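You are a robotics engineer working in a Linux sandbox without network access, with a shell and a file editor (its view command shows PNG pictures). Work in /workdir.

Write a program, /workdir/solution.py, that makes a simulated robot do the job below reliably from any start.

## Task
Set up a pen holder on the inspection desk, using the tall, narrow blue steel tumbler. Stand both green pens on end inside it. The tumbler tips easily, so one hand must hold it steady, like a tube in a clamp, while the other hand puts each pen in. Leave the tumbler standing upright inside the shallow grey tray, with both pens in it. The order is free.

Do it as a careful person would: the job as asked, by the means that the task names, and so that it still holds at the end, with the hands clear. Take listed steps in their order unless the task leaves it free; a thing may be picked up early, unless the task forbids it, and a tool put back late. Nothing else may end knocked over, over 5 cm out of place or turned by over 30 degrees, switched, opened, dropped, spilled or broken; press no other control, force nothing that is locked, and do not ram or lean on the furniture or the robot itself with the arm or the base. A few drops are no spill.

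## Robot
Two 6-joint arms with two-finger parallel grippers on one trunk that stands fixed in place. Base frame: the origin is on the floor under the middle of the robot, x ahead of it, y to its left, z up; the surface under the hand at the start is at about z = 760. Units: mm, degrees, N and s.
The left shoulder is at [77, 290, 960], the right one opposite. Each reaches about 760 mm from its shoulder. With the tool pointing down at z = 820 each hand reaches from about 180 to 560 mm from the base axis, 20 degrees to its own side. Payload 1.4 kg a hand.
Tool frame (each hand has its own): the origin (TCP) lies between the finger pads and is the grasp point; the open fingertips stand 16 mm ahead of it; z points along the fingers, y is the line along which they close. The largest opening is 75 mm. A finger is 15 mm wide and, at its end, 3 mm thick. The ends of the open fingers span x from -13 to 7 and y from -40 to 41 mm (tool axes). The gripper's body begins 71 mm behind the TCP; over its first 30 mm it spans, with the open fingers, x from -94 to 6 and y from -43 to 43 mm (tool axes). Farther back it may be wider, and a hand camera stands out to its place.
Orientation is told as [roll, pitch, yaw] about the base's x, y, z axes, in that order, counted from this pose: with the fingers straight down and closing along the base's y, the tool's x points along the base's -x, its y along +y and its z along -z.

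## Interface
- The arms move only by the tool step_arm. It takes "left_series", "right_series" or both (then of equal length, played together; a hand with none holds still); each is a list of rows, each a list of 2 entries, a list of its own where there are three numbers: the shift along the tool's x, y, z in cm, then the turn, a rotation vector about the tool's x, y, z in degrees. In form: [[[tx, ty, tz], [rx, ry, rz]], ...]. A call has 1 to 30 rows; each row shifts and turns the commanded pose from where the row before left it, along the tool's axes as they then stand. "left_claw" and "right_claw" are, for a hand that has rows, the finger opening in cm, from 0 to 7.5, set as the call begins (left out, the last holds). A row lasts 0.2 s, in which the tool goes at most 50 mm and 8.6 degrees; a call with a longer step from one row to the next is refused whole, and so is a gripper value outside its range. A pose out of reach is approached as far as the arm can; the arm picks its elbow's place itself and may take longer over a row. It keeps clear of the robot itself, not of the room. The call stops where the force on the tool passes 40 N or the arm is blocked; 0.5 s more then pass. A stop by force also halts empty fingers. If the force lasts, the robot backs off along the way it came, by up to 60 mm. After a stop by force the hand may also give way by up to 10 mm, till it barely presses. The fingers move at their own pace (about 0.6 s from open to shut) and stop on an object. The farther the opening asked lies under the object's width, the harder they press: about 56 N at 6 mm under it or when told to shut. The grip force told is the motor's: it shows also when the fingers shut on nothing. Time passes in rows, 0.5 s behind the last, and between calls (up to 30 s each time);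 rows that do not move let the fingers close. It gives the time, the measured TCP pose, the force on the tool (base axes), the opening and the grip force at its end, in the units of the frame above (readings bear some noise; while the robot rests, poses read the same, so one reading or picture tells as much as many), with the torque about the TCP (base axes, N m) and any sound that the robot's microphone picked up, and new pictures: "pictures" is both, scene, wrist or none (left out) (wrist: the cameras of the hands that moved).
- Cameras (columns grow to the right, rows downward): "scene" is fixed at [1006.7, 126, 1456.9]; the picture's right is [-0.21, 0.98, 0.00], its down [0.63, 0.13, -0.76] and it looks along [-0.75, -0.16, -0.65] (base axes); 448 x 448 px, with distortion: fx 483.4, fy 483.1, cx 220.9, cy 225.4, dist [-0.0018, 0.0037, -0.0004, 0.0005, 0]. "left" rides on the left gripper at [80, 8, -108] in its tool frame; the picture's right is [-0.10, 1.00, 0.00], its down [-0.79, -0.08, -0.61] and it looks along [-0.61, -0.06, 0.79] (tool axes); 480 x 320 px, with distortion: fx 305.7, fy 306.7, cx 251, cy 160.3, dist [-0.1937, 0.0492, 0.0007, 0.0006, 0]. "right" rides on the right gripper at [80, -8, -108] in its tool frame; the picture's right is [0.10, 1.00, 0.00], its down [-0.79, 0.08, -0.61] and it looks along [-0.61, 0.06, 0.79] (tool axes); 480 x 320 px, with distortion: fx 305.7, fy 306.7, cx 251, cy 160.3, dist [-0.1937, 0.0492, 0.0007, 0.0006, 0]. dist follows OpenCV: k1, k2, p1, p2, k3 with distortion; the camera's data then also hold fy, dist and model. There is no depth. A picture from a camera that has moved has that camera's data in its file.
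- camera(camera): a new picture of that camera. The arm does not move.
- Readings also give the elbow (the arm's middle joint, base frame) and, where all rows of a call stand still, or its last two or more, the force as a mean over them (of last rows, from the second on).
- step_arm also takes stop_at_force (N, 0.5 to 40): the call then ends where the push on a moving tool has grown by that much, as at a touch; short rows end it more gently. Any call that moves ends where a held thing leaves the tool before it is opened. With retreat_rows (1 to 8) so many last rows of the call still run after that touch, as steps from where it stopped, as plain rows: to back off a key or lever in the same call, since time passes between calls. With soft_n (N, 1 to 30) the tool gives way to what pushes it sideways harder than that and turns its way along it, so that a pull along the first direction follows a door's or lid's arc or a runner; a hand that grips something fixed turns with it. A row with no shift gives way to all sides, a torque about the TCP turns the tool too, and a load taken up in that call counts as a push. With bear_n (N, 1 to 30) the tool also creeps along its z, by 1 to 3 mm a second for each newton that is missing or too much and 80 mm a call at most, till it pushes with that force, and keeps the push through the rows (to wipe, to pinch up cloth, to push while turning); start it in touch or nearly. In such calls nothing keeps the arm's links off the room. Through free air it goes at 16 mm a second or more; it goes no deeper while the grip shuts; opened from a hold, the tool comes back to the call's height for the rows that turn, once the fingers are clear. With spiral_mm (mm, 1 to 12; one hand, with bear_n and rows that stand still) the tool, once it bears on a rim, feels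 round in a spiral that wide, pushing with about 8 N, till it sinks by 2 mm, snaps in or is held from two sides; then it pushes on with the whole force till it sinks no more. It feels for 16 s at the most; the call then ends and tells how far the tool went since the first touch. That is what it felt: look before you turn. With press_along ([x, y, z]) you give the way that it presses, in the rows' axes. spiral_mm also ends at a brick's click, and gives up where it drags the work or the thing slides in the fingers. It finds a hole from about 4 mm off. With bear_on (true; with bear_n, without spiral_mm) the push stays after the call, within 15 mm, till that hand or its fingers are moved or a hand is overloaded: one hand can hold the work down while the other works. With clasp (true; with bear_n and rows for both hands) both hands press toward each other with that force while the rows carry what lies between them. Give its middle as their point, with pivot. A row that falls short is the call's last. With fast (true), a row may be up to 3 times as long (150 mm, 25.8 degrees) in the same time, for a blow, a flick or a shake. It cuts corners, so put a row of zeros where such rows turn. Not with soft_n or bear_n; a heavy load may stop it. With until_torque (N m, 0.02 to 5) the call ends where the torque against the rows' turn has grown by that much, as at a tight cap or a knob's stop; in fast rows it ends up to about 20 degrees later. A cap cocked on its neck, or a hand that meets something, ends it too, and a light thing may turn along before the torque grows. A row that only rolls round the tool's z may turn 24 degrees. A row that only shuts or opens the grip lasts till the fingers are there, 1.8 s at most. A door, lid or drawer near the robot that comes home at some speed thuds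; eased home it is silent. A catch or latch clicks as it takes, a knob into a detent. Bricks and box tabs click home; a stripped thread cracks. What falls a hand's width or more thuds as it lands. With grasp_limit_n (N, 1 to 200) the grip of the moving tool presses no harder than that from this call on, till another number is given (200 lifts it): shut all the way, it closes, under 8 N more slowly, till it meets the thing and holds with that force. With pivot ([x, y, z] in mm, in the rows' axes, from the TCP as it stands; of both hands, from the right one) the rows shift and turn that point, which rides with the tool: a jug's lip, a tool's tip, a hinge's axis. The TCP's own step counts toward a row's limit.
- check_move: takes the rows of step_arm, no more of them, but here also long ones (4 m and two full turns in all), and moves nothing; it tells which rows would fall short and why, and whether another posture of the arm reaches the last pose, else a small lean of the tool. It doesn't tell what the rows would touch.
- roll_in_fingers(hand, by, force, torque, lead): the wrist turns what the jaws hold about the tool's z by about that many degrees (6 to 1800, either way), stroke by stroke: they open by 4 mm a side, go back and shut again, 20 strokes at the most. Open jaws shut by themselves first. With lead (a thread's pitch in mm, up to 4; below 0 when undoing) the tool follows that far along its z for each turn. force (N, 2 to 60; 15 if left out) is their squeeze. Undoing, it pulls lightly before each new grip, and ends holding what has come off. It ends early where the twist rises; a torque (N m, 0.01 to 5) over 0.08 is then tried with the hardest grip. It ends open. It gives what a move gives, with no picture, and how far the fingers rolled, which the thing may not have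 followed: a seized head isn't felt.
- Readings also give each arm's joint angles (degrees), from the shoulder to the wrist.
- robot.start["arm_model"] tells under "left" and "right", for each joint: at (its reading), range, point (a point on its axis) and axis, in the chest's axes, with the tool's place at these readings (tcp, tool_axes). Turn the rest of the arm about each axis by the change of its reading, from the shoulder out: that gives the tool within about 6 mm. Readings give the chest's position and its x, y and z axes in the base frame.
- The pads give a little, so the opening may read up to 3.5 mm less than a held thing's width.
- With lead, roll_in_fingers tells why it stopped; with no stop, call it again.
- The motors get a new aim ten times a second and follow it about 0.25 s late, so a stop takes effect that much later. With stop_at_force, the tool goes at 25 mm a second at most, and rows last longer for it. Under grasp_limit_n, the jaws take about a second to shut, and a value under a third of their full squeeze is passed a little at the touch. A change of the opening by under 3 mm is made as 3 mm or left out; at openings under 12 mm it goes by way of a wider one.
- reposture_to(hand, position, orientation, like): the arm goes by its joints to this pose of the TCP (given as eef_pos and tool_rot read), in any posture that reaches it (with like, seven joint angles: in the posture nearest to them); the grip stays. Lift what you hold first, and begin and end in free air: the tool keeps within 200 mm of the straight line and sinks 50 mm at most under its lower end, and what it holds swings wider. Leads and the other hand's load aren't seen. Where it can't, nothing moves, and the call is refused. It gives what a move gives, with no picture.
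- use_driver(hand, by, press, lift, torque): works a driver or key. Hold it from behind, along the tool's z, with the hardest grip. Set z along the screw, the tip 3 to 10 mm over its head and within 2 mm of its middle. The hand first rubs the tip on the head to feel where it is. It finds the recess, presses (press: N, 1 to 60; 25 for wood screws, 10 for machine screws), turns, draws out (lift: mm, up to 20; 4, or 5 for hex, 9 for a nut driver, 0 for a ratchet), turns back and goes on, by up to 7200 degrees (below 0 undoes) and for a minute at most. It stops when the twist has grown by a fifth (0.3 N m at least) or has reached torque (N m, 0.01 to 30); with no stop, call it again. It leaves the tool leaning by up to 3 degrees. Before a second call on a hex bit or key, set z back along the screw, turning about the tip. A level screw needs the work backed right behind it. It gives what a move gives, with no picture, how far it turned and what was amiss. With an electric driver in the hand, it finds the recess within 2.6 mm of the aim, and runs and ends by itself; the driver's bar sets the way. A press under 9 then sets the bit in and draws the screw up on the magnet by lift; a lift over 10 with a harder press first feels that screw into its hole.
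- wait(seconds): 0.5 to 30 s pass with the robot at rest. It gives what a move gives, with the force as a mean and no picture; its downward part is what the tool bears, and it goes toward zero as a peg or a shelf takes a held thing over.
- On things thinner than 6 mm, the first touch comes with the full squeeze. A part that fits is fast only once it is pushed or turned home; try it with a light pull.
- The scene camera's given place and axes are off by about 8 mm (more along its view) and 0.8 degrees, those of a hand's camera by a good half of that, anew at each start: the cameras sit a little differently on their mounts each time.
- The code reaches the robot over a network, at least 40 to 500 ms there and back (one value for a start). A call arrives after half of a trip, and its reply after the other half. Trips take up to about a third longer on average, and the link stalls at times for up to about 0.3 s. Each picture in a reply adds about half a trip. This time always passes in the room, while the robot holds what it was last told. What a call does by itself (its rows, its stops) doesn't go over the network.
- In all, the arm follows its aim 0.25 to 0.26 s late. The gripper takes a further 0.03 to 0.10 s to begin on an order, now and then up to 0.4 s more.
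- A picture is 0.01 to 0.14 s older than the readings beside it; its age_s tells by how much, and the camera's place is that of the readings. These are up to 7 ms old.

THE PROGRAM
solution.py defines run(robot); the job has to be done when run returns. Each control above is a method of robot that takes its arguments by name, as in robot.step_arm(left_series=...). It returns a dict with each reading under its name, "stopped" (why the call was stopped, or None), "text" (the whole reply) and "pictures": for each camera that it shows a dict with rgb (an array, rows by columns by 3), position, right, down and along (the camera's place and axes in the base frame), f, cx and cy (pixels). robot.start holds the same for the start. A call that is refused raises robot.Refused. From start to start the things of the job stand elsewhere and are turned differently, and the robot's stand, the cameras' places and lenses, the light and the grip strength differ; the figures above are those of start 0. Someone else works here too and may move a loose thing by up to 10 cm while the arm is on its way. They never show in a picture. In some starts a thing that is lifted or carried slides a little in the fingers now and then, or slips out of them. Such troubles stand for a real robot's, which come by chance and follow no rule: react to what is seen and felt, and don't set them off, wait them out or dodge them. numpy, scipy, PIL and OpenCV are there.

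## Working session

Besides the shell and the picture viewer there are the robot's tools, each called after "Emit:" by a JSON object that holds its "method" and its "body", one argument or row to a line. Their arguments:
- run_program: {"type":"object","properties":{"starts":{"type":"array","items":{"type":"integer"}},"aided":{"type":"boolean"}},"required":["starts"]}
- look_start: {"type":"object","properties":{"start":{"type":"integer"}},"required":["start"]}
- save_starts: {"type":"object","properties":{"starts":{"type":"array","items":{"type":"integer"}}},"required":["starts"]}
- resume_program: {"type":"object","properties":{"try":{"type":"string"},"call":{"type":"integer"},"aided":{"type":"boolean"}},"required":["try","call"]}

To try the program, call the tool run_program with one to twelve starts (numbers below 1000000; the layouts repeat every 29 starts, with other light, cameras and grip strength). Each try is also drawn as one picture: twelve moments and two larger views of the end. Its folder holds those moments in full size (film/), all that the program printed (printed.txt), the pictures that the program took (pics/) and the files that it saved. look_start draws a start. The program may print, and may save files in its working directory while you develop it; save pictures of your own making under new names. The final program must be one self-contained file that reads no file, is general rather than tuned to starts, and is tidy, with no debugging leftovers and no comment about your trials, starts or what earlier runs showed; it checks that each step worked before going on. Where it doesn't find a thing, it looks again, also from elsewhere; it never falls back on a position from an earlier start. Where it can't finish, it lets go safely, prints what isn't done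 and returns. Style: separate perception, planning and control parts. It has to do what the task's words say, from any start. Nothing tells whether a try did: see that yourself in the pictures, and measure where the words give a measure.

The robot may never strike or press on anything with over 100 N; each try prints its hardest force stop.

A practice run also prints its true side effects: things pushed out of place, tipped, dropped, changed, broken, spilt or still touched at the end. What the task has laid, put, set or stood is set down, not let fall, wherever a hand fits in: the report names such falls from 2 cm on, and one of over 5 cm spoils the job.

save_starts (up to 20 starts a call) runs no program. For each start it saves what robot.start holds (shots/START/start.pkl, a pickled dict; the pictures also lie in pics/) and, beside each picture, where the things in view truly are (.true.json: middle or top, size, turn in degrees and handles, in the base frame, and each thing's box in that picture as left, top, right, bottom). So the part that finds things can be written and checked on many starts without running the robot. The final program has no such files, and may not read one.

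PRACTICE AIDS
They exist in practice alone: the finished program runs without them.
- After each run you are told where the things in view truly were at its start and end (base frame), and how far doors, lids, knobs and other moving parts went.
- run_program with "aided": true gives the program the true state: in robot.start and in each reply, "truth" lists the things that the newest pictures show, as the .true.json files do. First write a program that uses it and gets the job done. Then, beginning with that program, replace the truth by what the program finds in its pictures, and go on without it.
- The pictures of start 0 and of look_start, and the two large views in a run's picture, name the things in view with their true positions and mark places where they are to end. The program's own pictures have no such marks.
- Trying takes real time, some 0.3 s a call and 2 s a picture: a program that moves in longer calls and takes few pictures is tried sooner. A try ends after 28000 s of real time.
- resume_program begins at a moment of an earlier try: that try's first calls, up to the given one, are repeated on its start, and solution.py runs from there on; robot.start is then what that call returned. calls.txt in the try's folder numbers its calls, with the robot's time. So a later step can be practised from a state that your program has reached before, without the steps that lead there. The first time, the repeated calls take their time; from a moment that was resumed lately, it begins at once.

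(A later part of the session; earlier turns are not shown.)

```bash
cd /workdir; cat src/e_*.py; cat dev/harness.py
```

```text
def require(outcome, trouble):
    if not outcome:
        raise Setback(trouble)
    return outcome


class Job:
    """The steps of the job. Each checks its own outcome and raises Setback where it failed."""

    LOOKOUTS = (("left", 250), ("left", 0), ("right", -200), ("right", 50), ("right", -400), ("right", 250))
    MOST_STEPS, MOST_SETBACKS = 60, 16

    def __init__(self, robot):
        self.body = Body(robot)
        self.eyes, self.belief = Eyes(self.body), self.body.belief
        self.loose = list(PENS)
        self.relaid = None
        self.clamped = False
        self.footing = None
        self.band = Band(np.inf, -np.inf, np.inf)
        for source in ("scene",) + HANDS:
            self.survey(source, robot.start["pictures"][source])

    # ---- Looking

    def lying(self):
        return [name for name in self.loose if name not in self.belief.carriers]

    def held_pen(self):
        return next((name for name in self.loose if name in self.belief.carriers), None)

    def unknown(self, names):
        return [name for name in names if not self.belief.knows(name)]

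    def survey(self, source, data=None):
        """Look for all things in one picture; gives the names of those seen."""
        eyes, seen = self.eyes, []
        view = eyes.view(source, data)
        look = eyes.track_held if "tumbler" in self.belief.carriers else eyes.track if self.clamped else eyes.find
        if look(view, "tumbler"):
            seen.append("tumbler")
        view = eyes.past(view, "tumbler")
        if eyes.find(view, "tray"):
            seen.append("tray")
        return seen + eyes.find_pens(view, self.lying())

    def search(self, names):
        """Look from one place after another until all these things have been seen afresh."""
        missing = set(names) - set(self.survey("scene"))
        first = "right" if missing & set(PENS) else "left"
        for hand, y in sorted(self.LOOKOUTS, key=lambda lookout: lookout[0] != first):
            if missing and not (hand == "left" and self.clamped):
                if hand == "left" or not self.clamped:
                    self.park(HANDS[hand == "left"])
                room = self.room()
                target = np.array([np.clip((room.band.front + room.band.back) / 2, 350, 550), y, DESK])
                plan = plan_view(room, hand, target, WIDE, (40, 55, 70))
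                if plan is not None:
                    self.go(hand, plan.joints[0], WIDE)
                    missing -= set(self.survey(hand) + self.survey("scene"))
        return not missing

    def room(self):
        belief = self.belief
        tumbler = None if "tumbler" in belief.carriers else belief.pose("tumbler")
        pens = {name: belief.pose(name) for name in self.lying() if belief.knows(name)}
        self.band = widened(self.band, tumbler, belief.pose("tray"), pens.values())
        postures = {hand: Posture(belief.joints(hand), self.body.opening(hand)) for hand in HANDS}
        return Room(self.body.arms, {hand: belief.error(hand) for hand in HANDS}, postures, tumbler,
                    belief.pose("tray"), pens, self.band if np.isfinite(self.band.back) else Band(250, 650, -400))

    # ---- Getting about

    def go(self, hand, joints, opening, load=None):
        """Move through free air to a posture; with a load the grip stays as it is."""
        path = self.room().route(hand, joints, opening, load)
        require(path is not None, f"there is no clear way for the {hand} arm")
        self.body.follow(hand, path[1:], opening=opening if load is None else None)

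    def park(self, hand):
        if np.abs(self.belief.joints(hand) - PARKED).max() > 10:
            self.go(hand, PARKED, PEN_OPENING)

    def rise(self, hand, mm):
        self.body.slide(hand, shift(z=mm) @ self.body.tool(hand))

    def holds_tumbler(self):
        return 2 * Tumbler.MOUTH < self.body.opening("left") < WIDE - 4

    def holds_pen(self):
        return abs(self.body.opening("right") - 2 * Pen.RADIUS) < 5

    # ---- The tumbler

    def clamp(self):
        """Close the left hand round the standing tumbler."""
        body, belief, eyes = self.body, self.belief, self.eyes
        self.park("right")
        plan = require(plan_clamp(self.room()), "the left hand cannot get round the tumbler")
        middle = position(belief.pose("tumbler")) + [0, 0, 100]
        lookout = plan_view(self.room(), "left", middle, WIDE, (30, 40, 50), plan.choice[0] + np.arange(-30, 31, 10))
        if lookout is not None:
            self.go("left", lookout.joints[0], WIDE)
            require("tumbler" in self.survey("left"), "the left hand does not see the tumbler")
            plan = require(plan_clamp(self.room()), "the left hand cannot get round the tumbler")
        self.go("left", plan.joints[0], WIDE)

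        def target(standoff):
            return standing(position(belief.pose("tumbler")), plan.choice[0]) @ side_grasp(standoff)

        for standoff, tolerance in zip(STANDOFFS, (15, 5, 2.5)):
            for _ in range(3):
                body.settle("left", target(standoff), tolerance / 2)
                belief.loosen("tumbler", (2, 2, 0, 0, 0, 0))
                require(eyes.find(eyes.view("left"), "tumbler"), "the tumbler is out of sight")
                offset = norm(position(target(standoff)) - position(body.tool("left")))
                require(offset < 20 + tolerance, "the tumbler has been moved")
                if offset < tolerance:
                    break
        require(body.settle("left", target(0), tries=2, pace=8) < 8, "the left hand is held up")
        require(not eyes.misses(eyes.view("left"), "tumbler"), "the tumbler is not between the fingers")
        body.grip("left", 0, 6, grasp_limit_n=12)
        require(abs(body.opening("left") - CLAMPED) < 4, "the left hand missed the tumbler")
        body.grip("left", 0, 2, grasp_limit_n=200)
        belief.loosen("tumbler", (2, 2, 0, 0.7, 0.7, 0))
        self.clamped, self.footing = True, self.held_pose()

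    def held_pose(self):
        """The clamped tumbler's pose, upright and turned with the hand."""
        return standing(position(self.belief.pose("tumbler")), heading(self.body.tool("left"), Z))

    def bring(self, pose):
        """Move the carried tumbler slowly to a pose."""
        self.body.settle("left", pose @ inv(self.belief.grip("tumbler")), 4, 3, pace=5)
        require(self.holds_tumbler(), "the tumbler has slipped from the fingers")

    def has_slid(self):
        grasp = inv(self.belief.grip("tumbler"))
        return grasp[Z, 3] > CLAMP_HEIGHT + 12 or self.body.opening("left") < CLAMPED - 4

    def carry(self, goal):
        """Carry the tumbler leg by leg, watching how it sits in the fingers, and stand it at goal()."""
        belief, planned = self.belief, goal()
        if "tumbler" not in belief.carriers:
            belief.put("tumbler", self.held_pose(), (2, 2, 2, 1, 1, 1), "left")
        for _ in range(30):
            require(norm(position(goal()) - position(planned)) < 30, "the tray has been moved")
            room, pose = self.room(), belief.pose("tumbler")
            print("      carried", position(pose), round(lean(pose), 1), "grasp", position(inv(belief.grip("tumbler"))))  #dbg
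            leg = next_leg(room, pose, goal())
            if leg is None:
                self.stand(goal())
                return
            if self.has_slid() and room.desk_gap(position(pose)[None])[0] > Tumbler.RADIUS + 8:
                self.stand(standing([*position(pose)[:2], DESK], heading(pose)))
                self.unclamp()
                raise Setback("the tumbler slid in the fingers and was set down")
            self.bring(leg)
            self.survey("scene")
        raise Setback("the tumbler does not get to its place")

    def stand(self, pose):
        """Lower the carried tumbler until it stands."""
        body, belief = self.body, self.belief
        self.bring(shift(z=10) @ pose)
        self.survey("scene")
        if lean(belief.pose("tumbler")) > 3:
            self.bring(shift(z=10) @ pose)
        height = body.touch_down("left", (pose @ inv(belief.grip("tumbler")))[Z, 3])
        require(height < 18, "the tumbler came down on something")
        x, y, _ = position(belief.pose("tumbler"))
        belief.put("tumbler", shift(x, y, pose[Z, 3]), (5, 5, 0.5, 1, 1, 0.1))
        self.footing = self.held_pose()

    def unclamp(self):
        """Open the left hand and draw it back from the tumbler."""
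        self.body.grip("left", WIDE)
        self.clamped = False
        tool = self.body.tool("left")
        away = turn(Z, heading(tool, Z)) @ [-70, 0, 10, 0]
        self.body.slide("left", shift(*away[:3]) @ tool, pace=8)

    def deliver(self):
        """Stand the filled tumbler in the tray and let go."""
        belief = self.belief
        self.park("right")
        self.search(["tray"])
        require(belief.knows("tray"), "the tray was not found")
        self.park("right")
        if "tumbler" in belief.carriers or not in_tray(belief.pose("tray"), belief.pose("tumbler")):
            plan = require(plan_delivery(self.room(), self.held_pose()), "the tray is out of reach")
            along, azimuth = plan.choice
            self.carry(lambda: standing(position(belief.pose("tray") @ shift(along, 0, Tray.FLOOR)), azimuth))
        self.unclamp()
        self.park("left")

    def delivered(self):
        self.search(["tumbler", "tray"])
        tray, tumbler = self.belief.pose("tray"), self.belief.pose("tumbler")
        return tray is not None and tumbler is not None and in_tray(tray, tumbler)

    # ---- The pens

    def pick(self, name, plan, lift):
        """Close the right hand on a lying pen and lift it."""
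        body, belief, eyes = self.body, self.belief, self.eyes
        grasp = plan.choice[0]
        self.go("right", plan.joints[0], PEN_OPENING)

        def look(height):
            """How far the hand is to the side of its place over the pen."""
            belief.loosen(name, (2, 2, 0, 0, 0, 1.5))
            if name not in eyes.find_pens(eyes.past(eyes.view("right"), "tumbler"), self.lying()):
                belief.forget(name)
                raise Setback("the pen is not where it was")
            offset = difference(inv(belief.pose(name)) @ body.tool("right"), shift(z=height) @ grasp)
            print("      offset", height, offset)  #dbg
            require(norm(offset[:2]) < 30 and norm(offset[3:]) < 15, "the pen has been moved")
            return norm(offset[:2])

        for height, tolerance in ((PEN_HOVER, 12), (20, 5)):
            for _ in range(3):
                body.settle("right", shift(z=height) @ belief.pose(name) @ grasp, tolerance / 2, 3)
                if look(height) < tolerance:
                    break
        propped = abs(grasp[Z, Y]) * (PEN_OPENING / 2 - Pen.RADIUS)
        down = shift(z=propped) @ belief.pose(name) @ grasp
        body.settle("right", shift(z=9) @ down, 1.5, 3)
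        require(body.touch_down("right", down[Z, 3]) < 9, "the fingers came down on something")
        require(look(0) < 8, "the fingers came down beside their place")
        if propped > 2:
            body.grip("right", 2 * Pen.RADIUS + 5)
            body.touch_down("right", down[Z, 3] - propped)
        along = position(inv(belief.pose(name)) @ body.tool("right"))[X] - grasp[X, 3]
        body.press_down("right", 2, 7, opening=0, grasp_limit_n=22)
        require(self.holds_pen(), "the fingers missed the pen")
        belief.put(name, body.tool("right") @ inv(shift(along) @ grasp), (3, 1, 3, 1, 2, 1), "right")
        self.rise("right", lift)
        require(self.holds_pen(), "the pen has slipped from the fingers")

    def lay_down(self, name, place):
        """Move the held pen just over the desk to a place, and let go of it there."""
        body, belief = self.body, self.belief
        tool = inv(belief.grip(name))
        way = between(belief.pose(name), shift(z=PEN_LIFT) @ place, np.linspace(0.05, 1, 20)) @ tool
        body.follow("right", body.arms["right"].joints(way), 18)
        body.settle("right", shift(z=10) @ place @ tool, 3, 2)
        body.touch_down("right", (place @ tool)[Z, 3], 2)
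        pen = belief.pose(name)
        belief.put(name, shift(*position(pen)[:2], DESK + Pen.REST) @ turn(Z, heading(pen)), (8, 8, 0.5, 0.1, 0.1, 6))
        body.grip("right", PEN_OPENING)
        self.rise("right", PEN_HOVER + 10)

    def put_back(self, name):
        """Lay down a pen that sits badly in the fingers."""
        grip = self.belief.grip(name)
        plan = require(plan_put_back(self.room(), grip), "there is no place to lay the pen down")
        self.go("right", plan.joints[0], 2 * Pen.RADIUS, load_spheres(Pen, grip))
        self.lay_down(name, plan.choice[0])

    def fetch(self):
        """Take up a pen for the tumbler, or else move a pen or the tumbler so that this can be done."""
        self.survey("scene")
        room = self.room()
        require(room.pens, "the pen is not where it was")
        kind, name, plan = plan_fetch(room, self.held_pose(), self.relaid)
        print("  fetch", kind, name, plan.score if name else plan, {n: (position(p), round(heading(p))) for n, p in room.pens.items()})  #dbg
        require(kind, "no pen is within reach")
        if kind == "move":
            self.park("right")
            self.footing = plan
            self.carry(lambda: plan)
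        elif kind == "pick":
            self.pick(name, plan, PEN_HOVER)
        else:
            if kind == "make way":
                self.unclamp()
                self.park("left")
            self.pick(name, plan, PEN_LIFT)
            self.lay_down(name, plan.choice[1])
            self.relaid = name

    def check_pen(self, name, sources=("right", "scene"), inside=False):
        """See where the tumbler is and, until it is inside, how the held pen sits in the fingers."""
        require(self.holds_pen(), "the pen has slipped from the fingers")
        for source in sources:
            view = self.eyes.view(source)
            self.eyes.track(self.eyes.past(view, name), "tumbler")
            if not inside:
                ok = self.eyes.track_held(self.eyes.past(view, "tumbler"), name)
                P = self.belief.pose(name)  #dbg
                print("      in hand", source, ok, difference(self.belief.grip(name), inv(pen_grasp())), position(P @ shift(20.5)), P[:3, 0] * 100)  #dbg

    def insert(self, name):
        """Lower the held pen into the clamped tumbler as far as the fingers go, and let go of it."""
        body, belief = self.body, self.belief
        plan = plan_insertion(self.room(), belief.grip(name)) if self.clamped else None
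        if plan is None:
            self.put_back(name)
            return

        def stages():
            return insertion(belief.pose("tumbler"), belief.grip(name), plan.choice[0])

        self.go("right", plan.joints[0], 2 * Pen.RADIUS, load_spheres(Pen, belief.grip(name)))
        self.check_pen(name)
        body.slide("right", stages().raised, 20)
        for _ in range(3):
            body.settle("right", stages().over, 3, 3)
            self.check_pen(name)
            if norm(position(stages().over) - position(body.tool("right"))) < 6:
                break
        require(self.holds_tumbler(), "the left hand has lost the tumbler")
        require(body.settle("right", stages().entering, 5, 1, pace=10) < 15, "the pen does not go in")
        self.check_pen(name)
        require(in_mouth(belief.pose("tumbler"), belief.pose(name)), "the pen has missed the mouth")
        require(body.settle("right", stages().entered, 3, 3, pace=12) < 10, "the pen does not go in")
        self.check_pen(name, ["right"], inside=True)
        body.settle("right", shift(z=30) @ stages().home, 1.5, 3, pace=8)
        self.check_pen(name, ["right"], inside=True)
        body.settle("right", shift(z=20) @ stages().home, 1.5, 3, pace=8)
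        depth = body.settle("right", stages().home, 2, 2, pace=6)
        print("      home", difference(stages().home, body.tool("right")))  #dbg
        self.eyes.view("right")  #dbg
        require(depth < 12 and self.holds_pen(), "the fingers do not go into the tumbler")
        body.grip("right", 18)
        self.loose.remove(name)
        belief.forget(name)
        self.rise("right", 70)

    # ---- The whole job

    def advance(self):
        """Do the next step; True once the job is done."""
        if self.held_pen():
            self.insert(self.held_pen())
        elif self.unknown(["tumbler"]):
            require(self.search(["tumbler"]), "the tumbler was not found standing")
        elif self.loose and "tumbler" in self.belief.carriers:
            self.carry(lambda: self.footing)
        elif self.loose and self.unknown(self.loose) == self.loose:
            require(self.search(self.loose[:1]), "a pen was not found")
        elif self.clamped and self.loose:
            self.fetch()
        elif self.clamped:
            self.deliver()
        elif self.loose or not self.delivered():
            require(self.belief.knows("tumbler"), "the tumbler is not where it was")
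            self.clamp()
        else:
            for hand in HANDS:
                self.park(hand)
            return True
        return False

    def recover(self):
        """After a setback: note what the hands still hold, get them clear, and look again."""
        body, belief = self.body, self.belief
        with suppress(Setback):
            body.grip("right", None, 2)
        name = self.held_pen()
        if name and not self.holds_pen():
            if self.clamped and in_mouth(belief.pose("tumbler"), belief.pose(name)):
                self.loose.remove(name)
            belief.forget(name)
        if self.clamped and not self.holds_tumbler():
            self.clamped = False
            belief.put("tumbler", shift(*position(belief.pose("tumbler"))[:2], DESK), (15, 15, 4, 0.1, 0.1, 0.1))
        load = load_spheres(Pen, belief.grip(self.held_pen())) if self.held_pen() else None
        with suppress(Setback):
            if load is None and body.opening("right") < 16:
                body.grip("right", 18)
            self.rise("right", self.room().headroom("right", load))
        with suppress(Setback):
            if body.opening("left") < 2 * Tumbler.MOUTH - 20:
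                body.grip("left", 2 * Tumbler.MOUTH - 18)
                self.rise("left", 50)
            elif not self.clamped and self.room().clearance("left", belief.joints("left"), WIDE) < 15:
                self.unclamp()
        self.survey("scene")

    def work(self):
        """Go on from step to step; whether the job got done."""
        setbacks = 0
        with suppress(Setback):
            if self.unknown(SHAPES):
                self.search(self.unknown(SHAPES))
        for _ in range(self.MOST_STEPS):
            try:
                if self.advance():
                    return True
            except Setback as trouble:
                print(f"Setback: {trouble}.")
                self.recover()
                setbacks += 1
                if setbacks == self.MOST_SETBACKS:
                    break
        return False

    def let_go(self):
        """Set down whatever the hands hold and get them clear."""
        if self.held_pen():
            with suppress(Setback):
                self.put_back(self.held_pen())
        if "tumbler" in self.belief.carriers:
            with suppress(Setback):
                self.carry(lambda: self.footing)
        with suppress(Setback):
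            self.park("right")
        with suppress(Setback):
            if self.clamped:
                self.unclamp()
            self.park("left")

    def left_undone(self):
        tray, tumbler = self.belief.pose("tray"), self.belief.pose("tumbler")
        undone = [f"{name} is not in the tumbler" for name in self.loose]
        if tray is None or tumbler is None or not in_tray(tray, tumbler):
            undone.append("the tumbler does not stand in the tray")
        return undone or ["the end state could not be confirmed"]


def run(robot):
    job = Job(robot)
    if job.work():
        print("Done: both pens stand in the tumbler, and the tumbler stands in the tray.")
    else:
        job.let_go()
        print(f"Not done: {'; '.join(job.left_undone())}.")
import pickle, time as _time, builtins as _b, traceback as _tb
np.set_printoptions(precision=1,suppress=True,linewidth=220,legacy='1.25')
_trace=open('trace.txt','w',buffering=1)
def print(*a,**k):
    _b.print(*a,**k,file=_trace)
    if a and isinstance(a[0],str) and not a[0].startswith(' '): _b.print(f'[{_rec.n()}]',*a,**k)
class Recorder:
    def __init__(s,robot): s.r=robot;s.start=robot.start;s.Refused=robot.Refused;s.log=[('start',{},robot.start)];s.states={}
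    def n(s): return len(s.log)-1
    def __getattr__(s,name):
        def call(**kw):
            r=getattr(s.r,name)(**kw);s.log.append((name,kw,r))
            if name=='step_arm':
                h='left' if 'left_series' in kw else 'right'
                ex={k:v for k,v in r.items() if not k.startswith(('left_','right_','chest','text','pictures','truth','stopped in')) and 'joints allow' not in k and k!='t' and v is not None}
                print(f"    #{s.n()} {h[0]} n{len(kw[h+'_series'])}",{k:v for k,v in kw.items() if 'series' not in k and k!='press_along'} or '','t',r['t'],r[h+'_eef_pos'],'F',r.get(h+'_mean force',r[h+'_wrist_force']),'w',r[h+'_grip_width'],r[h+'_finger_force'],ex or '')
            else:
                tr=[(t['name'][-5:],*[round(v) for v in t['centre']],round(t['yaw']),t['tilt']) for t in r.get('truth',[]) if t['name'] in('pen','steel tumbler','sample tray') and 'centre' in t]
                print(f"    #{s.n()} {name}",*kw.values(),*tr)
            return r
        return call
_view=Eyes.view
def _v(self,source,data=None):
    import copy
    v=_view(self,source,data);b=self.belief
    _rec.states[(_rec.n(),source)]=copy.deepcopy(dict(mean=b.mean,cov=b.cov,anchors=b.anchors,carriers=b.carriers,read_joints=b.read_joints,mounts=self.mounts,pointing=self.pointing,reading={k:x for k,x in self.body.reading.items() if k not in('pictures','truth')}))
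    return v
Eyes.view=_v
_run=run
def run(robot):
    global _rec
    _rec=Recorder(robot)
    try: _run(_rec)
    finally:
        pickle.dump(_rec.log,open('log.pkl','wb'));pickle.dump(_rec.states,open('states.pkl','wb'));print('cpu',round(_time.process_time()))
```

```bash
cd /workdir; head -c 29500 src/b_*.py
```

```text
# ======================================================================================
# Perception
# ======================================================================================

def sample(image, pixels):
    pixels = np.asarray(pixels, np.float32)
    flat = pixels.reshape(len(pixels), -1, 2)
    values = cv2.remap(image, flat[..., 0], flat[..., 1], cv2.INTER_LINEAR, borderMode=cv2.BORDER_REPLICATE)
    return values.reshape(pixels.shape[:-1] + image.shape[2:])


def estimate(misfit, mean, cov, start=None, scale=1.0, worth=1.0, rounds=4):
    """Robust least squares on misfit (in pixels) under a Gaussian prior; gives the new mean and covariance."""
    x = mean.copy() if start is None else start.copy()
    identity = np.eye(len(x))
    for _ in range(rounds):
        errors = misfit(x)
        slope = np.stack([misfit(x + 0.01 * step) - errors for step in identity], -1) / 0.01
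        weighted = slope.T * worth / (scale ** 2 + errors ** 2)
        gain = cov @ inv(identity + weighted @ slope @ cov)
        x = mean + gain @ weighted @ (slope @ (x - mean) - errors)
    return x, (gain + gain.T) / 2


class Picture:
    """One camera picture with its lens, its colour features and a map of what the robot hides in it."""

    def __init__(self, data):
        self.focal = np.array([data["f"], data.get("fy", data["f"])])
        self.centre = np.array([data["cx"], data["cy"]])
        self.distortion = np.array(data.get("dist", np.zeros(4)))[:4]
        self.pose = shift(*data["position"])
        axes = np.array([data["right"], data["down"], data["along"]]).T
        self.pose[:3, :3] = Rotation.from_matrix(axes).as_matrix()
        smooth = cv2.GaussianBlur(data["rgb"].astype(np.float32), (0, 0), 0.7)
        red, green, blue = np.moveaxis(smooth, -1, 0)
        self.colour = np.sqrt(smooth + 8)
        self.blue = (blue - red) / (blue + red + 20)
        self.green = (green - np.maximum(red, blue)) / (green + 20)
        self.bright = np.log(smooth.mean(-1) + 15)
        self.free_depth = np.full(red.shape, 1e4, np.float32)

    def pixels(self, points):
        """Where points in the camera frame appear."""
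        flat = np.clip(points[..., :2] / np.maximum(points[..., 2:], 1), -1.5, 1.5)
        x, y = flat[..., 0], flat[..., 1]
        k1, k2, p1, p2 = self.distortion
        r2 = x * x + y * y
        radial = 1 + k1 * r2 + k2 * r2 * r2
        return np.stack([x * radial + 2 * p1 * x * y + p2 * (r2 + 2 * x * x),
                         y * radial + 2 * p2 * x * y + p1 * (r2 + 2 * y * y)], -1) * self.focal + self.centre

    def scale(self, pose):
        """Pixels to the mm at a pose in the camera frame."""
        return self.focal[0] / norm(position(pose))

    def shows(self, points):
        """Whether points in the camera frame lie inside the picture and in front of all that hides things."""
        pixels = self.pixels(points)
        rows, columns = self.free_depth.shape
        inside = (pixels > 3).all(-1) & (pixels < [columns - 4, rows - 4]).all(-1) & (points[..., Z] > 20)
        u, v = np.moveaxis(np.clip(pixels, 0, [columns - 1, rows - 1]).round().astype(int), -1, 0)
        return inside & (points[..., Z] < self.free_depth[v, u])

    def values(self, feature, pose, points):
        """A feature at those points of a frame that the picture shows."""
        points = transform(pose, points)
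        return sample(feature, self.pixels(points)[:, None])[self.shows(points), 0]

    def hide(self, points, depth):
        """Mark the convex hull of points in the camera frame as blocked from this depth on."""
        mask = np.zeros(self.free_depth.shape, np.uint8)
        cv2.fillConvexPoly(mask, cv2.convexHull(self.pixels(points).round().astype(np.int32)), 1)
        mask = cv2.dilate(mask, np.ones((7, 7), np.uint8)) > 0
        self.free_depth[mask] = np.minimum(self.free_depth[mask], depth)

    def hide_spheres(self, centres, radii):
        for k in np.argsort(-centres[:, Z]):
            if centres[k, Z] > 40:
                pixel = tuple(self.pixels(centres[k]).round().astype(int).tolist())
                size = int(max(radii[k], 8) * self.focal[0] / centres[k, Z])
                cv2.circle(self.free_depth, pixel, size, float(centres[k, Z]), -1)

    def hide_own_hand(self, tool_in_camera, opening):
        for side in (-1, 1):
            sections = [[[x, side * (opening / 2 + y), z] for x in (FINGER_EDGE, slope) for y in (0, thickness)]
                        for z, thickness, slope in FINGER]
            for near, far in zip(sections, sections[1:]):
                self.hide(transform(tool_in_camera, near + far), 0)
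        body = [[FINGER_EDGE, y, z] for y in np.linspace(-62, 62, 5) for z in (-62, -100)]
        self.hide(transform(tool_in_camera, body), 0)


class PlanView:
    """A picture's feature as seen from straight above on a level plane over the desk."""

    def __init__(self, picture, camera, feature, height, cell):
        self.cell = cell
        self.x, self.y = np.arange(150, 780, cell), np.arange(-620, 620, cell)
        points = np.stack(np.broadcast_arrays(self.x[:, None], self.y, height), -1)
        points = transform(inv(camera), points)
        self.seen = picture.shows(points)
        self.values = sample(feature, picture.pixels(points))


def peaks(score, count, apart):
    """Indices of the highest separate maxima of a map."""
    score = score.copy()
    for _ in range(count):
        i, j = np.unravel_index(np.argmax(score), score.shape)
        yield i, j
        score[max(i - apart, 0):i + apart + 1, max(j - apart, 0):j + apart + 1] = -np.inf


class Match(namedtuple("Match", "shape pose share points play pixels normals")):
    """A shape laid over a picture: its pose in the camera frame, the share of its visible outline that met an
    edge there, those points of the outline with the play in each, and the edges."""

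    @property
    def count(self):
        return len(self.points)

    def misfit(self, picture, pose, swell):
        """Pixels from each edge to the outline. Glints and blur make a shape seem to swell or shrink along its
        three axes; swell tells by how many times its play."""
        points = transform(pose, self.points)
        offsets = np.sum((picture.pixels(points) - self.pixels) * self.normals, -1)
        return offsets + self.play @ swell * picture.focal[0] / norm(points, axis=-1)

    def keeping(self, mask):
        return Match(self.shape, self.pose, self.share * mask.mean(), *[values[mask] for values in self[3:]])


def find_edges(picture, feature, points, outward, reach):
    """Search along the outline's normals for the steepest drop of a feature."""
    pixels = picture.pixels(points)
    normals = unit(picture.pixels(points + outward) - pixels)
    steps = np.arange(-reach - 3, reach + 3.1, 0.5)
    lines = pixels[:, None] + normals[:, None] * steps[:, None]
    values = sample(feature, lines)
    drop = (values[:, :-12] + values[:, 3:-9] - values[:, 9:-3] - values[:, 12:]) / 2
    best = np.argmax(drop * (1 - 0.3 * abs(steps[6:-6]) / reach), 1)
    rows = np.arange(len(best))
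    colours = sample(picture.colour, lines)
    window = best[:, None] + np.arange(1, 10)
    sharpness = norm(colours[:, 2:] - colours[:, :-2], axis=-1)[rows[:, None], window]
    weights = sharpness ** 4 * np.hanning(11)[1:-1] + 1e-9
    offsets = (weights * steps[window + 1]).sum(1) / weights.sum(1)
    return pixels + normals * offsets[:, None], normals, drop[rows, best]


def fit_shape(picture, shape, guess):
    """Pull a shape's outline onto the picture's edges, from a guess of its pose in the camera frame."""
    middle = shift(z=shape.MIDDLE)
    size = picture.scale(guess @ middle)
    cov, change = np.diag(np.repeat([20.0, 4.0, 1.0], 3) ** 2), np.zeros(9)

    def placed(x):
        return nudge(guess @ middle, x[:6]) @ inv(middle)

    def misfit(x):
        return match.misfit(picture, placed(x), x[6:])

    for reach in np.geomspace(np.clip(shape.REACH * size, 4, 35), 3, 5):
        pose = placed(change)
        points, outward = shape.outline(position(inv(pose)))
        seen = picture.shows(transform(pose, points))
        if seen.sum() < 8:
            return None
        points, outward = points[seen], outward[seen]
        pixels, normals, drop = find_edges(picture, shape.feature(picture), transform(pose, points),
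                                           outward @ pose[:3, :3].T, reach)
        match = Match(shape, pose, 1.0, points, outward ** 2 * shape.PLAY, pixels, normals)
        match = match.keeping(drop > shape.CONTRAST)
        if match.count < 8:
            return None
        change, _ = estimate(misfit, np.zeros(9), cov, change, scale=max(reach / 4, 0.8), rounds=3)
    return match._replace(pose=placed(change)).keeping(abs(misfit(change)) < 1.2 + min(shape.PLAY) * size)


class Tumbler:
    """Frame: middle of the foot, z along the axis."""

    PROFILE = np.array([[0, 29.5], [2, 31.7], [7, 32.8], [80, 33.3], [150, 33.9], [163, 28.9], [180, 29]])
    HEIGHT, RADIUS, MOUTH, FLOOR = 180.0, 34.0, 24.0, 8.0
    AXIS = np.outer(np.linspace(10, 170, 17), [0, 0, 1])
    MIDDLE, REACH, CONTRAST, PLAY = 110.0, 16.0, 0.06, (0.4, 0.4, 0.4)
    REST, SPREAD = 0.0, (60, 60, 0.5, 0.1, 0.1, 0.1)
    CREEP, SLIP = (1.5, 1, 1.5, 0.7, 0.7, 0.7), (25, 10, 25, 4, 10, 5)
    SLIDES = np.array([shift(z=120 - drop) @ turn(Y, pivot) @ shift(z=-120)
                       for drop, pivot in zip(*grid([0, 20, 40, 55], [0, -10, 10]))])

    @staticmethod
    def feature(picture):
        return picture.blue

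    @classmethod
    def outline(cls, eye):
        """Points of the silhouette as seen from eye, and their outward normals."""
        distance, bearing = np.hypot(eye[X], eye[Y]) + 1e-6, np.arctan2(eye[Y], eye[X])
        heights, radii = cls.PROFILE.T
        z = np.arange(3.5, cls.HEIGHT, 5)
        r = np.interp(z, heights, radii)
        taper = np.interp(z + 0.5, heights, radii) - np.interp(z - 0.5, heights, radii)
        cosine = (r + taper * (eye[Z] - z)) / distance
        z, r, taper, cosine = (np.tile(v[abs(cosine) < 1], 2) for v in (z, r, taper, cosine))
        angle = bearing + np.arccos(cosine) * np.repeat([-1, 1], len(z) // 2)
        ring, around = grid(np.arange(len(heights)), bearing + np.linspace(0, 2 * np.pi, 40, endpoint=False))
        points = np.r_[np.c_[r * np.cos(angle), r * np.sin(angle), z],
                       np.c_[radii[ring] * np.cos(around), radii[ring] * np.sin(around), heights[ring]]]
        tangents = np.r_[np.c_[taper * np.cos(angle), taper * np.sin(angle), np.ones(len(z))],
                         np.c_[-np.sin(around), np.cos(around), 0 * around]]
        sight = unit(points - eye)
        along = np.geomspace(1, 200, 20)
        x, y, z = np.moveaxis(points[:, None] + sight[:, None] * np.r_[-along, along][:, None], -1, 0)
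        inside = np.minimum(np.interp(z, heights, radii) - np.hypot(x, y), np.minimum(z, cls.HEIGHT - z))
        normals = unit(np.cross(sight, tangents))
        core = np.clip(points, [0, 0, 25], [0, 0, cls.HEIGHT - 25])
        normals *= np.sign(np.sum(normals * (points - core), -1, keepdims=True))
        grazing = inside.max(1) < 0.1
        return points[grazing], normals[grazing]

    @classmethod
    def guesses(cls, picture, camera):
        """Places on the desk where a standing tumbler would cover blue and have none beside it."""
        xs, ys = np.arange(200, 720, 8.0), np.arange(-450, 520, 8.0)
        feet = np.stack(np.broadcast_arrays(xs[:, None], ys, DESK), -1)
        across = unit(np.cross(feet - position(camera), [0, 0, 1]))
        score = 0
        for height in np.linspace(10, cls.HEIGHT - 10, 7):
            points = feet[:, :, None] + across[:, :, None] * np.array([-47, -20, 0, 20, 47])[:, None] + [0, 0, height]
            points = transform(inv(camera), points)
            blue, seen = sample(picture.blue, picture.pixels(points)), picture.shows(points)
            step = blue[..., 1:4].min(-1) - (blue[..., 0] + blue[..., 4]) / 2
            score = score + np.where(seen[..., 2], np.clip(step, -0.1, 0.3), 0)
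        return [shift(xs[i], ys[j], DESK) for i, j in peaks(score, 3, 4) if score[i, j] > 0.4]

    @classmethod
    def merit(cls, picture, match):
        """Positive where the match is believable; higher is better."""
        if match.count <= 25:
            return -1
        inside = match.pixels - match.normals * np.array([6, 14])[:, None, None] * picture.scale(match.pose)
        return (match.share - 0.62) * match.count if np.median(sample(picture.blue, inside)) > 0.22 else -1

    @staticmethod
    def is_whole(match):
        return match.share > 0.72 and match.count > 40

    @classmethod
    def is_gone(cls, picture, pose):
        blue = picture.values(picture.blue, pose, cls.AXIS)
        return len(blue) > 3 and np.percentile(blue, 70) < 0.2


class Pen:
    """Frame: middle of the green barrel, x from the button towards the writing tip."""

    BUTTON, BARREL, GRIP, TIP, BALANCE = -50.5, 40.5, (44.0, 72.0), 91.5, 20.0
    RADIUS = 5.0
    AXIS = np.outer(np.linspace(BUTTON + 5, TIP - 5, 8), [1, 0, 0])
    MIDDLE, REACH, CONTRAST, PLAY = 0.0, 7.0, 0.04, (2.0, 0.7, 0.7)
    REST, SPREAD = RADIUS, (60, 60, 0.5, 0.1, 0.1, 30)
    CREEP, SLIP = (3, 0.3, 3, 0.5, 4, 0.5), (12, 1, 12, 1, 14, 1)
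    SLIDES = np.array([shift(along - 35) @ turn(Y, pivot) @ shift(35)
                       for along, pivot in zip(*grid([0, -10, 10], [0, -9, 9, -18, 18, -27, 27]))])

    @staticmethod
    def feature(picture):
        return picture.green

    @classmethod
    def outline(cls, eye):
        """Points round the green barrel as seen from eye, and their outward normals."""
        across = unit(np.cross([1, 0, 0], eye))
        along, side = grid(np.linspace(5 - cls.BARREL, cls.BARREL - 5, 14), [-1, 1])
        flanks = np.outer(along, [1, 0, 0]) + np.outer(side * 4.7, across)
        end, offset = grid([-1, 1], [-1.5, -0.5, 0.5, 1.5])
        ends = np.outer(end * cls.BARREL, [1, 0, 0]) + np.outer(offset, across) + 3 * unit(eye * [0, 1, 1])
        return np.r_[flanks, ends], np.r_[np.outer(side, across), np.outer(end, [1, 0, 0])]

    @classmethod
    def guesses(cls, picture, camera):
        """Poses that lay the barrel on a thin green streak; from either end of it where it is short."""
        plan = PlanView(picture, camera, picture.green, DESK + cls.RADIUS, 1.5)
        ridge = cv2.morphologyEx(cv2.blur(plan.values, (3, 3)), cv2.MORPH_TOPHAT, np.ones((19, 19), np.uint8))
        mask = ((ridge > 0.075) & (plan.values > 0.05) & plan.seen).astype(np.uint8)
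        count, labels = cv2.connectedComponents(cv2.dilate(mask, np.ones((7, 7), np.uint8)))
        found = []
        for label in range(1, count):
            i, j = np.nonzero((labels == label) & (mask > 0))
            if len(i) < 35:
                continue
            points = np.c_[plan.x[i], plan.y[j]]
            centre = points.mean(0)
            (width, length), axes = np.linalg.eigh(np.cov(points.T))
            low, high = np.percentile((points - centre) @ axes[:, 1], [0.5, 99.5])
            if not 25 < high - low < 2 * cls.BARREL + 30 or width > min(70, length / 3):
                continue
            streak = shift(*centre, DESK + cls.RADIUS) @ turn(Z, np.degrees(np.arctan2(axes[Y, 1], axes[X, 1])))
            whole = high - low > 2 * cls.BARREL - 8
            found += [streak @ shift(x) for x in ([(low + high) / 2] if whole else [low + cls.BARREL, high - cls.BARREL])]
        return found

    @classmethod
    def merit(cls, picture, match):
        """Positive where the match is believable; higher is better."""
        green = cls.greenness(picture, match.pose, np.linspace(-36, 36, 16))
        if match.count < 12 or len(green) < 4 or np.percentile(green, 70) < 0.08:
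            return -1
        beyond = cls.greenness(picture, match.pose, [-58, -54, -50, 50, 54, 58])
        return match.share - 0.7 - 0.06 * np.sum(beyond > 0.6 * np.median(green))

    @classmethod
    def greenness(cls, picture, pose, stations):
        """The strongest green across the pen at those stations along it that the picture shows."""
        across = unit(np.cross([1, 0, 0], position(inv(pose))))
        points = transform(pose, np.outer(stations, [1, 0, 0])[:, None] + np.outer([-3, -1, 1, 3], across))
        return sample(picture.green, picture.pixels(points)).max(1)[picture.shows(points).all(1)]

    @staticmethod
    def is_whole(match):
        return match.count > 20

    @classmethod
    def is_gone(cls, picture, pose):
        green = [cls.greenness(picture, pose @ shift(y=y), np.linspace(-36, 36, 16)) for y in (-8, 0, 8)]
        return len(green[1]) > 8 and all(np.mean(values > 0.06) < 0.3 for values in green if len(values))

    @classmethod
    def pointing(cls, picture, pose):
        """Evidence that the dark grip lies on the barrel's +x side, negative for the other side."""
        across = unit(np.cross([1, 0, 0], position(inv(pose))))
        evidence, beside = 0, cls.RADIUS + 0.5 + 4 / picture.scale(pose)
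        for way in (-1, 1):
            axis = np.outer(way * np.linspace(cls.GRIP[0] + 10, cls.GRIP[1], 10), [1, 0, 0])
            points = transform(pose, axis[:, None] + np.outer([-beside, -3.5, -1.2, 1.2, 3.5, beside], across))
            values = sample(picture.bright, picture.pixels(points))
            dark = np.clip(values[:, ::5].min(1) - values[:, 1:5].min(1), 0, 0.3)
            evidence += way * np.where(picture.shows(points)[:, 1:5].all(1), dark - 0.1, 0).mean()
        return evidence * picture.scale(pose)


class Tray:
    """Frame: middle of the underside, x along the long side."""

    OUTER, INNER = np.array([100.0, 75.0]), np.array([82.5, 57.5])
    HEIGHT, FLOOR = 40.0, 8.0
    MIDDLE, REACH, CONTRAST, PLAY = 40.0, 7.0, 0.05, (0.4, 0.4, 0.4)
    REST, SPREAD = 0.0, (60, 60, 0.5, 0.1, 0.1, 30)

    @staticmethod
    def feature(picture):
        return picture.bright

    @classmethod
    def rectangle(cls, half):
        along, side = grid(np.linspace(-0.9, 0.9, 16), [-1, 1])
        points = np.r_[np.c_[along, side], np.c_[side, along]] * half
        outward = np.r_[np.c_[0 * side, side, 0 * side], np.c_[side, 0 * side, 0 * side]]
        return np.c_[points, np.full(len(points), cls.HEIGHT)], outward

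    @classmethod
    def outline(cls, eye):
        """The rim's inner edge, where the bright rim gives way to the shaded inside."""
        points, outward = cls.rectangle(cls.INNER)
        return points, -outward

    @classmethod
    def guesses(cls, picture, camera):
        """Poses at which all four sides of the rim are brighter than the inside next to them."""
        plan = PlanView(picture, camera, picture.bright, DESK + cls.HEIGHT, 3.0)
        slopes = np.gradient(cv2.GaussianBlur(plan.values, (0, 0), 1.0))
        strength = np.hypot(*slopes) + 0.03
        slopes = [np.where(plan.seen, slope / strength, 0).astype(np.float32) for slope in slopes]
        points, outward = cls.rectangle(cls.INNER)
        yaws, pad, scores = np.arange(0, 180, 4.0), 36, []
        rows, columns = plan.seen.shape
        for yaw in yaws:
            rotation = turn(Z, yaw)[:2, :2]
            cells = (points[:, :2] @ rotation.T / plan.cell).round().astype(int) + pad
            sides = []
            for normal in np.unique(outward, axis=0):
                (nx, ny), (tx, ty) = rotation @ normal[:2], rotation @ normal[1::-1]
                rise = np.pad(nx * slopes[0] + ny * slopes[1] - abs(tx * slopes[0] + ty * slopes[1]) / 2, pad)
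                sides.append(np.mean([rise[i:i + rows, j:j + columns]
                                      for i, j in cells[(outward == normal).all(1)]], 0))
            scores.append(np.sum(sides, 0) - np.max(sides, 0) / 2)
        score, best = np.max(scores, 0), np.argmax(scores, 0)
        return [shift(plan.x[i], plan.y[j], DESK) @ turn(Z, yaws[best[i, j]])
                for i, j in peaks(score, 3, 4) if score[i, j] > 0.5]

    @classmethod
    def merit(cls, picture, match):
        """Positive where the match is believable; higher is better."""
        if match.count < 30:
            return -1
        rim = cls.rectangle((cls.INNER + cls.OUTER) / 2)[0]
        inside = np.r_[cls.rectangle(0.3 * cls.INNER)[0], cls.rectangle(0.7 * cls.INNER)[0]]
        colours = []
        for points in (transform(match.pose, rim), transform(match.pose, inside)):
            seen = picture.shows(points)
            if seen.sum() < 20:
                return -1
            colours.append(2 * np.log(sample(picture.colour, picture.pixels(points[seen])[:, None])[:, 0]))
        paint = np.median(colours[0], 0)
        offsets = [colour - paint for colour in colours]
        even = np.mean((np.ptp(offsets[0], axis=1) < 0.08) & (abs(offsets[0].mean(1)) < 0.35))
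        same = np.mean((np.ptp(offsets[1], axis=1) < 0.1) & (abs(offsets[1].mean(1) + 0.3) < 0.6))
        return (min(match.share, even, same) - 0.6) * match.count if np.ptp(paint) < 0.3 else -1

    @classmethod
    def is_whole(cls, match):
        sides = [np.sum(match.points[:, axis] == way * cls.INNER[axis]) for axis in (X, Y) for way in (-1, 1)]
        return match.share > 0.72 and sorted(sides)[1] > 6 and min(sides) > 2

    @staticmethod
    def is_gone(picture, pose):
        """Plain grey tells too little; the tray is only ever replaced by a sighting elsewhere."""
        return False


SHAPES = {"tumbler": Tumbler, "tray": Tray, **dict.fromkeys(PENS, Pen)}


def best_matches(picture, shape, camera, guesses):
    """Believable matches from these guesses, best first and one for each place."""
    matches = [fit_shape(picture, shape, inv(camera) @ guess) for guess in guesses]
    rated = [(shape.merit(picture, match), match) for match in matches if match is not None]
    kept = []
    for merit, match in sorted(rated, key=lambda pair: -pair[0]):
        if merit > 0 and not any(overlap(picture, match, other) for other in kept):
            kept.append(match)
    return kept


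def overlap(picture, match, other):
    gaps = norm(match.pixels[:, None] - other.pixels, axis=-1).min(1)
    return np.mean(gaps < 2 + 5 * picture.scale(match.pose)) > 0.4


def finger_outline(opening):
    """Points on the fingers' edges in the tool frame, with normals and tangents."""
    z = np.arange(13, -42, -2.5)
    thickness, slope = (np.interp(-z, -FINGER[:, 0], FINGER[:, k]) for k in (1, 2))
    inner = opening / 2 - 0.1 + 1.9 * (15 - z) / 45
    points, normals, tangents = [], [], []
    for side in (-1, 1):
        outer_edge = np.c_[np.full(len(z), FINGER_EDGE), side * (opening / 2 + thickness), z]
        inner_edge = np.c_[slope, side * inner, z][z > -31]
        for edge, normal in ((outer_edge, side), (inner_edge, -side)):
            points += list(edge)
            normals += [[0, normal, 0]] * len(edge)
            tangents += list(np.gradient(edge, axis=0))
        points += [[FINGER_EDGE, side * (opening / 2 + 1.5), FINGER[0, 0]]] * 5
        normals += [[0.7, 0, 0.7]] * 5
        tangents += [[0, 1, 0]] * 5
    return np.array(points), np.array(normals), np.array(tangents)


def calibrate_mount(picture, mount, opening):
    """Where a hand's camera really sits in the tool frame, from the fingers in its picture, and the share
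    of their outline that was found."""
    points, outward, tangents = finger_outline(opening)

    def project(pose, offsets=0):
        return picture.pixels(transform(inv(pose), points + offsets))

    def edges(pose):
        pixels = project(pose)
        normals = unit(project(pose, 0.1 * tangents) - pixels)[:, ::-1] * [1, -1]
        return pixels, normals * np.sign(np.sum(normals * (project(pose, outward) - pixels), -1, keepdims=True))

    trials = np.stack(grid(*[np.arange(-18, 18.1, 1.2)] * 3), -1)
    trials = trials[norm(trials, axis=1) < 20]
    slopes = np.dstack(np.gradient(cv2.GaussianBlur(picture.colour.sum(-1), (0, 0), 1.2))[::-1])
    rise = np.sum(sample(slopes, project(mount, -trials[:, None])) * edges(mount)[1], -1)
    change = np.r_[trials[np.argmax(np.sqrt(np.clip(np.maximum(rise, -0.6 * rise), 0, 1)).sum(1))], 0, 0, 0]
    steps = np.arange(-6, 6.1, 0.5)
    between = (steps[3:] + steps[:-3]) / 2
    for reach in (3, 2, 1.5):
        pixels, normals = edges(nudge(mount, change))
        colours = sample(picture.colour, pixels[:, None] + normals[:, None] * steps[:, None])
        jump = colours[:, 3:] - colours[:, :-3]
        weights = (norm(jump, axis=-1) * np.where(jump.sum(-1) > 0, 1, 0.6)) ** 4 * np.exp(-(between / reach) ** 4)
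        offsets = weights @ between / (weights.sum(1) + 1e-9)
        sharp = weights.max(1) > 0.3 ** 4

        def misfit(x):
            return (np.sum((project(nudge(mount, x)) - pixels) * normals, -1) - offsets)[sharp]

        change, _ = estimate(misfit, np.zeros(6), np.diag([64, 64, 64, 0.03, 0.03, 0.03]), change, scale=0.8)
    return nudge(mount, change), np.sum(abs(misfit(change)) < 0.8) / len(points)


class Belief:
    """One Gaussian over the poses of the things, the scene camera's error and the arms' joint errors.
    A thing that a hand carries is placed in that hand's tool frame."""

    NAMES = HANDS + ("scene", "tumbler", "tray") + PENS

    def __init__(self, arms):
        self.arms = arms
        self.blocks = {name: slice(6 * k, 6 * k + 6) for k, name in enumerate(self.NAMES)}
        self.mean, self.cov = np.zeros(6 * len(self.NAMES)), np.zeros((6 * len(self.NAMES),) * 2)
        self.read_joints, self.anchors, self.carriers = {}, {}, {}
        self.loosen("scene", (7, 7, 8, 0.7, 0.7, 0.7))
        for hand in HANDS:
            self.loosen_joints(hand, 5, 2.8)

    def loosen(self, name, spread):
        self.cov[self.blocks[name], self.blocks[name]] += np.diag(spread) ** 2

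    def loosen_joints(self, hand, mm, degrees):
        """Allow for further joint errors that put the tool off by this much in an ordinary posture."""
        factor = inv(self.arms[hand].jacobian(np.array([0, 15, 95, 60, 90, 0.0]))) * np.repeat([mm, degrees], 3)
        self.cov[self.blocks[hand], self.blocks[hand]] += factor @ factor.T

    def error(self, name, state=None):
        return (self.mean if state is None else state)[self.blocks[name]]

    def joints(self, hand, state=None):
        return self.read_joints[hand] + self.error(hand, state)

    def tool(self, hand, state=None):
        return self.arms[hand].tool(self.joints(hand, state))

    def knows(self, name):
        return name in self.anchors

    def pose(self, name, state=None):
        if not self.knows(name):
            return None
        pose = nudge(self.anchors[name], self.error(name, state))
        return self.tool(self.carriers[name], state) @ pose if name in self.carriers else pose

    def grip(self, name):
        """Pose of a carried thing in the tool frame."""
        return nudge(self.anchors[name], self.error(name))

    def doubt(self, name, camera):
        """How many mm a thing may well lie to the side of where a camera is believed to see it."""
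        def place(state):
            return position(inv(camera(state)) @ self.pose(name, state))

        here = place(self.mean)
        slope = np.cross([place(self.mean + step) - here for step in np.eye(len(self.mean))], unit(here))
        return np.sqrt(np.trace(slope.T @ self.cov @ slope))

    def put(self, name, pose, spread, carrier=None):
        """Start afresh on a thing, unrelated to all that was known."""
        self.forget(name)
        if carrier is not None:
            self.carriers[name], pose = carrier, inv(self.tool(carrier)) @ pose
        self.anchors[name] = pose
        block = self.blocks[name]
        self.mean[block] = self.cov[block] = self.cov[:, block] = 0
        self.loosen(name, spread)

    def forget(self, name):
        self.anchors.pop(name, None)
        self.carriers.pop(name, None)

    def fuse(self, name, picture, camera, match, gate):
        """Take in a match of a thing; camera gives the camera's pose for a state. Refuses a match that
        surprises by more than gate."""
        noise = 0.8 + 0.4 * picture.scale(match.pose @ shift(z=match.shape.MIDDLE))

        def misfit(state):
            return match.misfit(picture, inv(camera(state)) @ self.pose(name, state), state[-3:]) / noise

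        worth = min(1, 14 / match.count)
        prior, spread = np.r_[self.mean, 0, 0, 0], block_diag(self.cov, np.eye(3))
        rough, _ = estimate(misfit, prior, spread, scale=30, worth=900 * worth, rounds=2)
        mean, cov = estimate(misfit, prior, spread, rough, worth=worth, rounds=2)
        step = mean - prior
        surprise = step @ np.linalg.solve(spread + 1e-6 * np.eye(len(step)), step) + worth * np.sum(misfit(mean) ** 2)
        print(f"      fuse {name} share {match.share:.2f}/{match.count} surprise {surprise:.0f}", "REFUSED" * int(surprise > gate))  #dbg
        if surprise > gate:
            return False
        self.mean, self.cov = mean[:-3], cov[:-3, :-3]
        return True

    def adopt(self, name, pose, picture, camera, match):
        """Begin anew on a thing at this pose, provided that a match bears it out."""
        before = dict(self.anchors), self.mean.copy(), self.cov.copy()
        self.put(name, pose, match.shape.SPREAD)
        print("      adopt", name, position(pose))  #dbg
        if self.fuse(name, picture, camera, match, 30):
            return True
        self.anchors, self.mean, sel
```

View /workdir/start0/pics/000_scene.png

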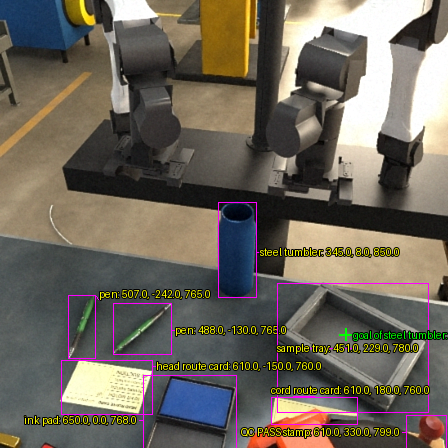

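```bash
cd /workdir; cat dev/g5.py; ls runs; ls dev
```

```text
# planning simulation, optionally with one thing displaced
exec(open('/workdir/dev/lib.py').read())
arms={h:Arm(h,[0,0,960]) for h in HANDS};PARK=PARKED
def layout(s):
    tr=truth(s);f=lambda t,z:shift(*t['centre'][:2],z)@turn(Z,t['yaw'])
    T=[f(t,DESK) for t in tr if t['name']=='steel tumbler'][0];tray=[f(t,DESK) for t in tr if t['name']=='sample tray'][0]
    pens={PENS[i]:f(t,765)@shift(-20.5) for i,t in enumerate([t for t in tr if t['name']=='pen'])}
    cx=[t['centre'][0] for t in tr if 'route card' in t['name']]
    return T,tray,pens,(cx[0] if cx else None)
def mkroom(T,tray,pens,band):
    return Room(arms,{h:np.zeros(6) for h in HANDS},{'left':Posture(np.array([30.7,15.1,89.7,75.1,89.6,30.7]),75),'right':Posture(PARK,36)},T,tray,pens,widened(band,T,tray,pens.values()))
def disturbed(s,k):
    T,tray,pens,cx=layout(s);band=widened(Band(np.inf,-np.inf,np.inf),T,tray,pens.values())
    if k==0: return T,tray,pens,band,''
    cx=cx or band.back+70;rng=np.random.default_rng(1000*s+k)
    for _ in range(200):
        n=['pen 1','pen 2','tumbler'][rng.integers(3)];a=rng.uniform(0,6.28);d=rng.uniform(60,100);D=shift(d*np.cos(a),d*np.sin(a))
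        R=mkroom(T,tray,pens,band).without(n)
        if n=='tumbler':
            T2=D@T
            if cx-310+40<T2[0,3]<cx-45 and R.desk_gap(position(T2)[None])[0]>45: return T2,tray,pens,band,f'T{position(T2)[:2]}'
        else:
            P=D@pens[n]@shift(20)@turn(Z,rng.uniform(-30,30))@shift(-20);c=position(P@shift(20))
            if cx-310+25<c[0]<cx-35 and R.desk_gap(transform(P,Pen.AXIS)).min()>15: return T,tray,{**pens,n:P},band,f'P{c[:2]}{heading(P):.0f}'
def sim(T,tray,pens,band,tag):
    t0=time.time();o=[tag];R=mkroom(T,tray,pens,band)
    pl=plan_clamp(R)
    if pl is None: return o+['NO CLAMP']
    az=pl.choice[0];o.append(f'clamp {az:.0f} {pl.score:.0f}')
    R=R.holding('left',pl.joints[-1],CLAMPED);S=standing(position(T),az);relaid=None
    for step in range(12):
        if not R.pens: break
        kind,name,p=plan_fetch(R,S,relaid)
        if kind is None: return o+['NO PEN']
        if kind=='move':
            o.append(f'move {position(p)[:2]} {heading(p):.0f}');S=p;R=R._replace(tumbler=p).holding('left',arms['left'].joints(p@side_grasp()),CLAMPED)
        elif kind!="pick":
            d=difference(p.choice[1],R.pens[name]);o.append(("way " if kind!="relay" else "")+f"relay {p.score:.0f}");R=R._replace(pens={**R.pens,name:p.choice[1]});relaid=name
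        else:
            R=R.without(name);ins=plan_insertion(R,inv(p.choice[0]));o.append(f'pick {p.score:.0f} '+('NO INSERT' if ins is None else f'ins {ins.choice[0]:.0f} {ins.score:.0f}'))
    else: return o+['NO END']
    d=plan_delivery(R,S);o.append('NO DELIVERY' if d is None else f'deliver {d.choice[0]:.0f} {d.choice[1]:.0f} {d.score:.0f}')
    return o+[f'{time.time()-t0:.0f}s']
def one(sk):
    s,k=sk;*a,tag=disturbed(s,k);return sim(*a,f'{s}.{k} {tag}')
if __name__=='__main__':
    exec(os.environ.get('SET',''))
    ks=eval(sys.argv[1]);from multiprocessing import Pool
    res=Pool(2).map(one,[(s,k) for s in range(29) for k in ks],1)
    for o in res:
        if len(sys.argv)>2 or any('NO' in x for x in o): print(' | '.join(o))
    txt=' '.join(' '.join(o) for o in res);import re
    print(len(res),'cases; fails',txt.count('NO '),'moves',txt.count('move'),'relays',txt.count('relay'),*[f"{k} {np.percentile([float(x) for x in re.findall(k+pat,txt)],[50,10,0])}" for k,pat in(('clamp',r' \S+ (\S+)'),('ins',r' \S+ (\S+)'),('deliver',r' \S+ \S+ (\S+)'),('relay',r' (\S+)'))])
003_start0
004_start0
004_start10
004_start15
005_start2
006_start10
007_start1
007_start10
007_start4
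008_start0
009_start1
009_start10
009_start2
009_start21
010_start1
011_start1
exp1.py
exp2.py
exp3.py
exp4.py
exp5.py
exp_base.py
g1.py
g2.py
g3.py
g4.py
g5.py
harness.py
kin0.py
kin1.py
lib.py
lm.py
p1.py
p2.py
p3.py
p4.py
p5.py
q1.py
rp.py
s1.py
src_v1
src_v2
t1.py
t2.py
t3.py
t4.py
t5.py
t6.py
t7.py
truecam.py
vis0.py
vis1.py
vis2.py
vis3.py
```

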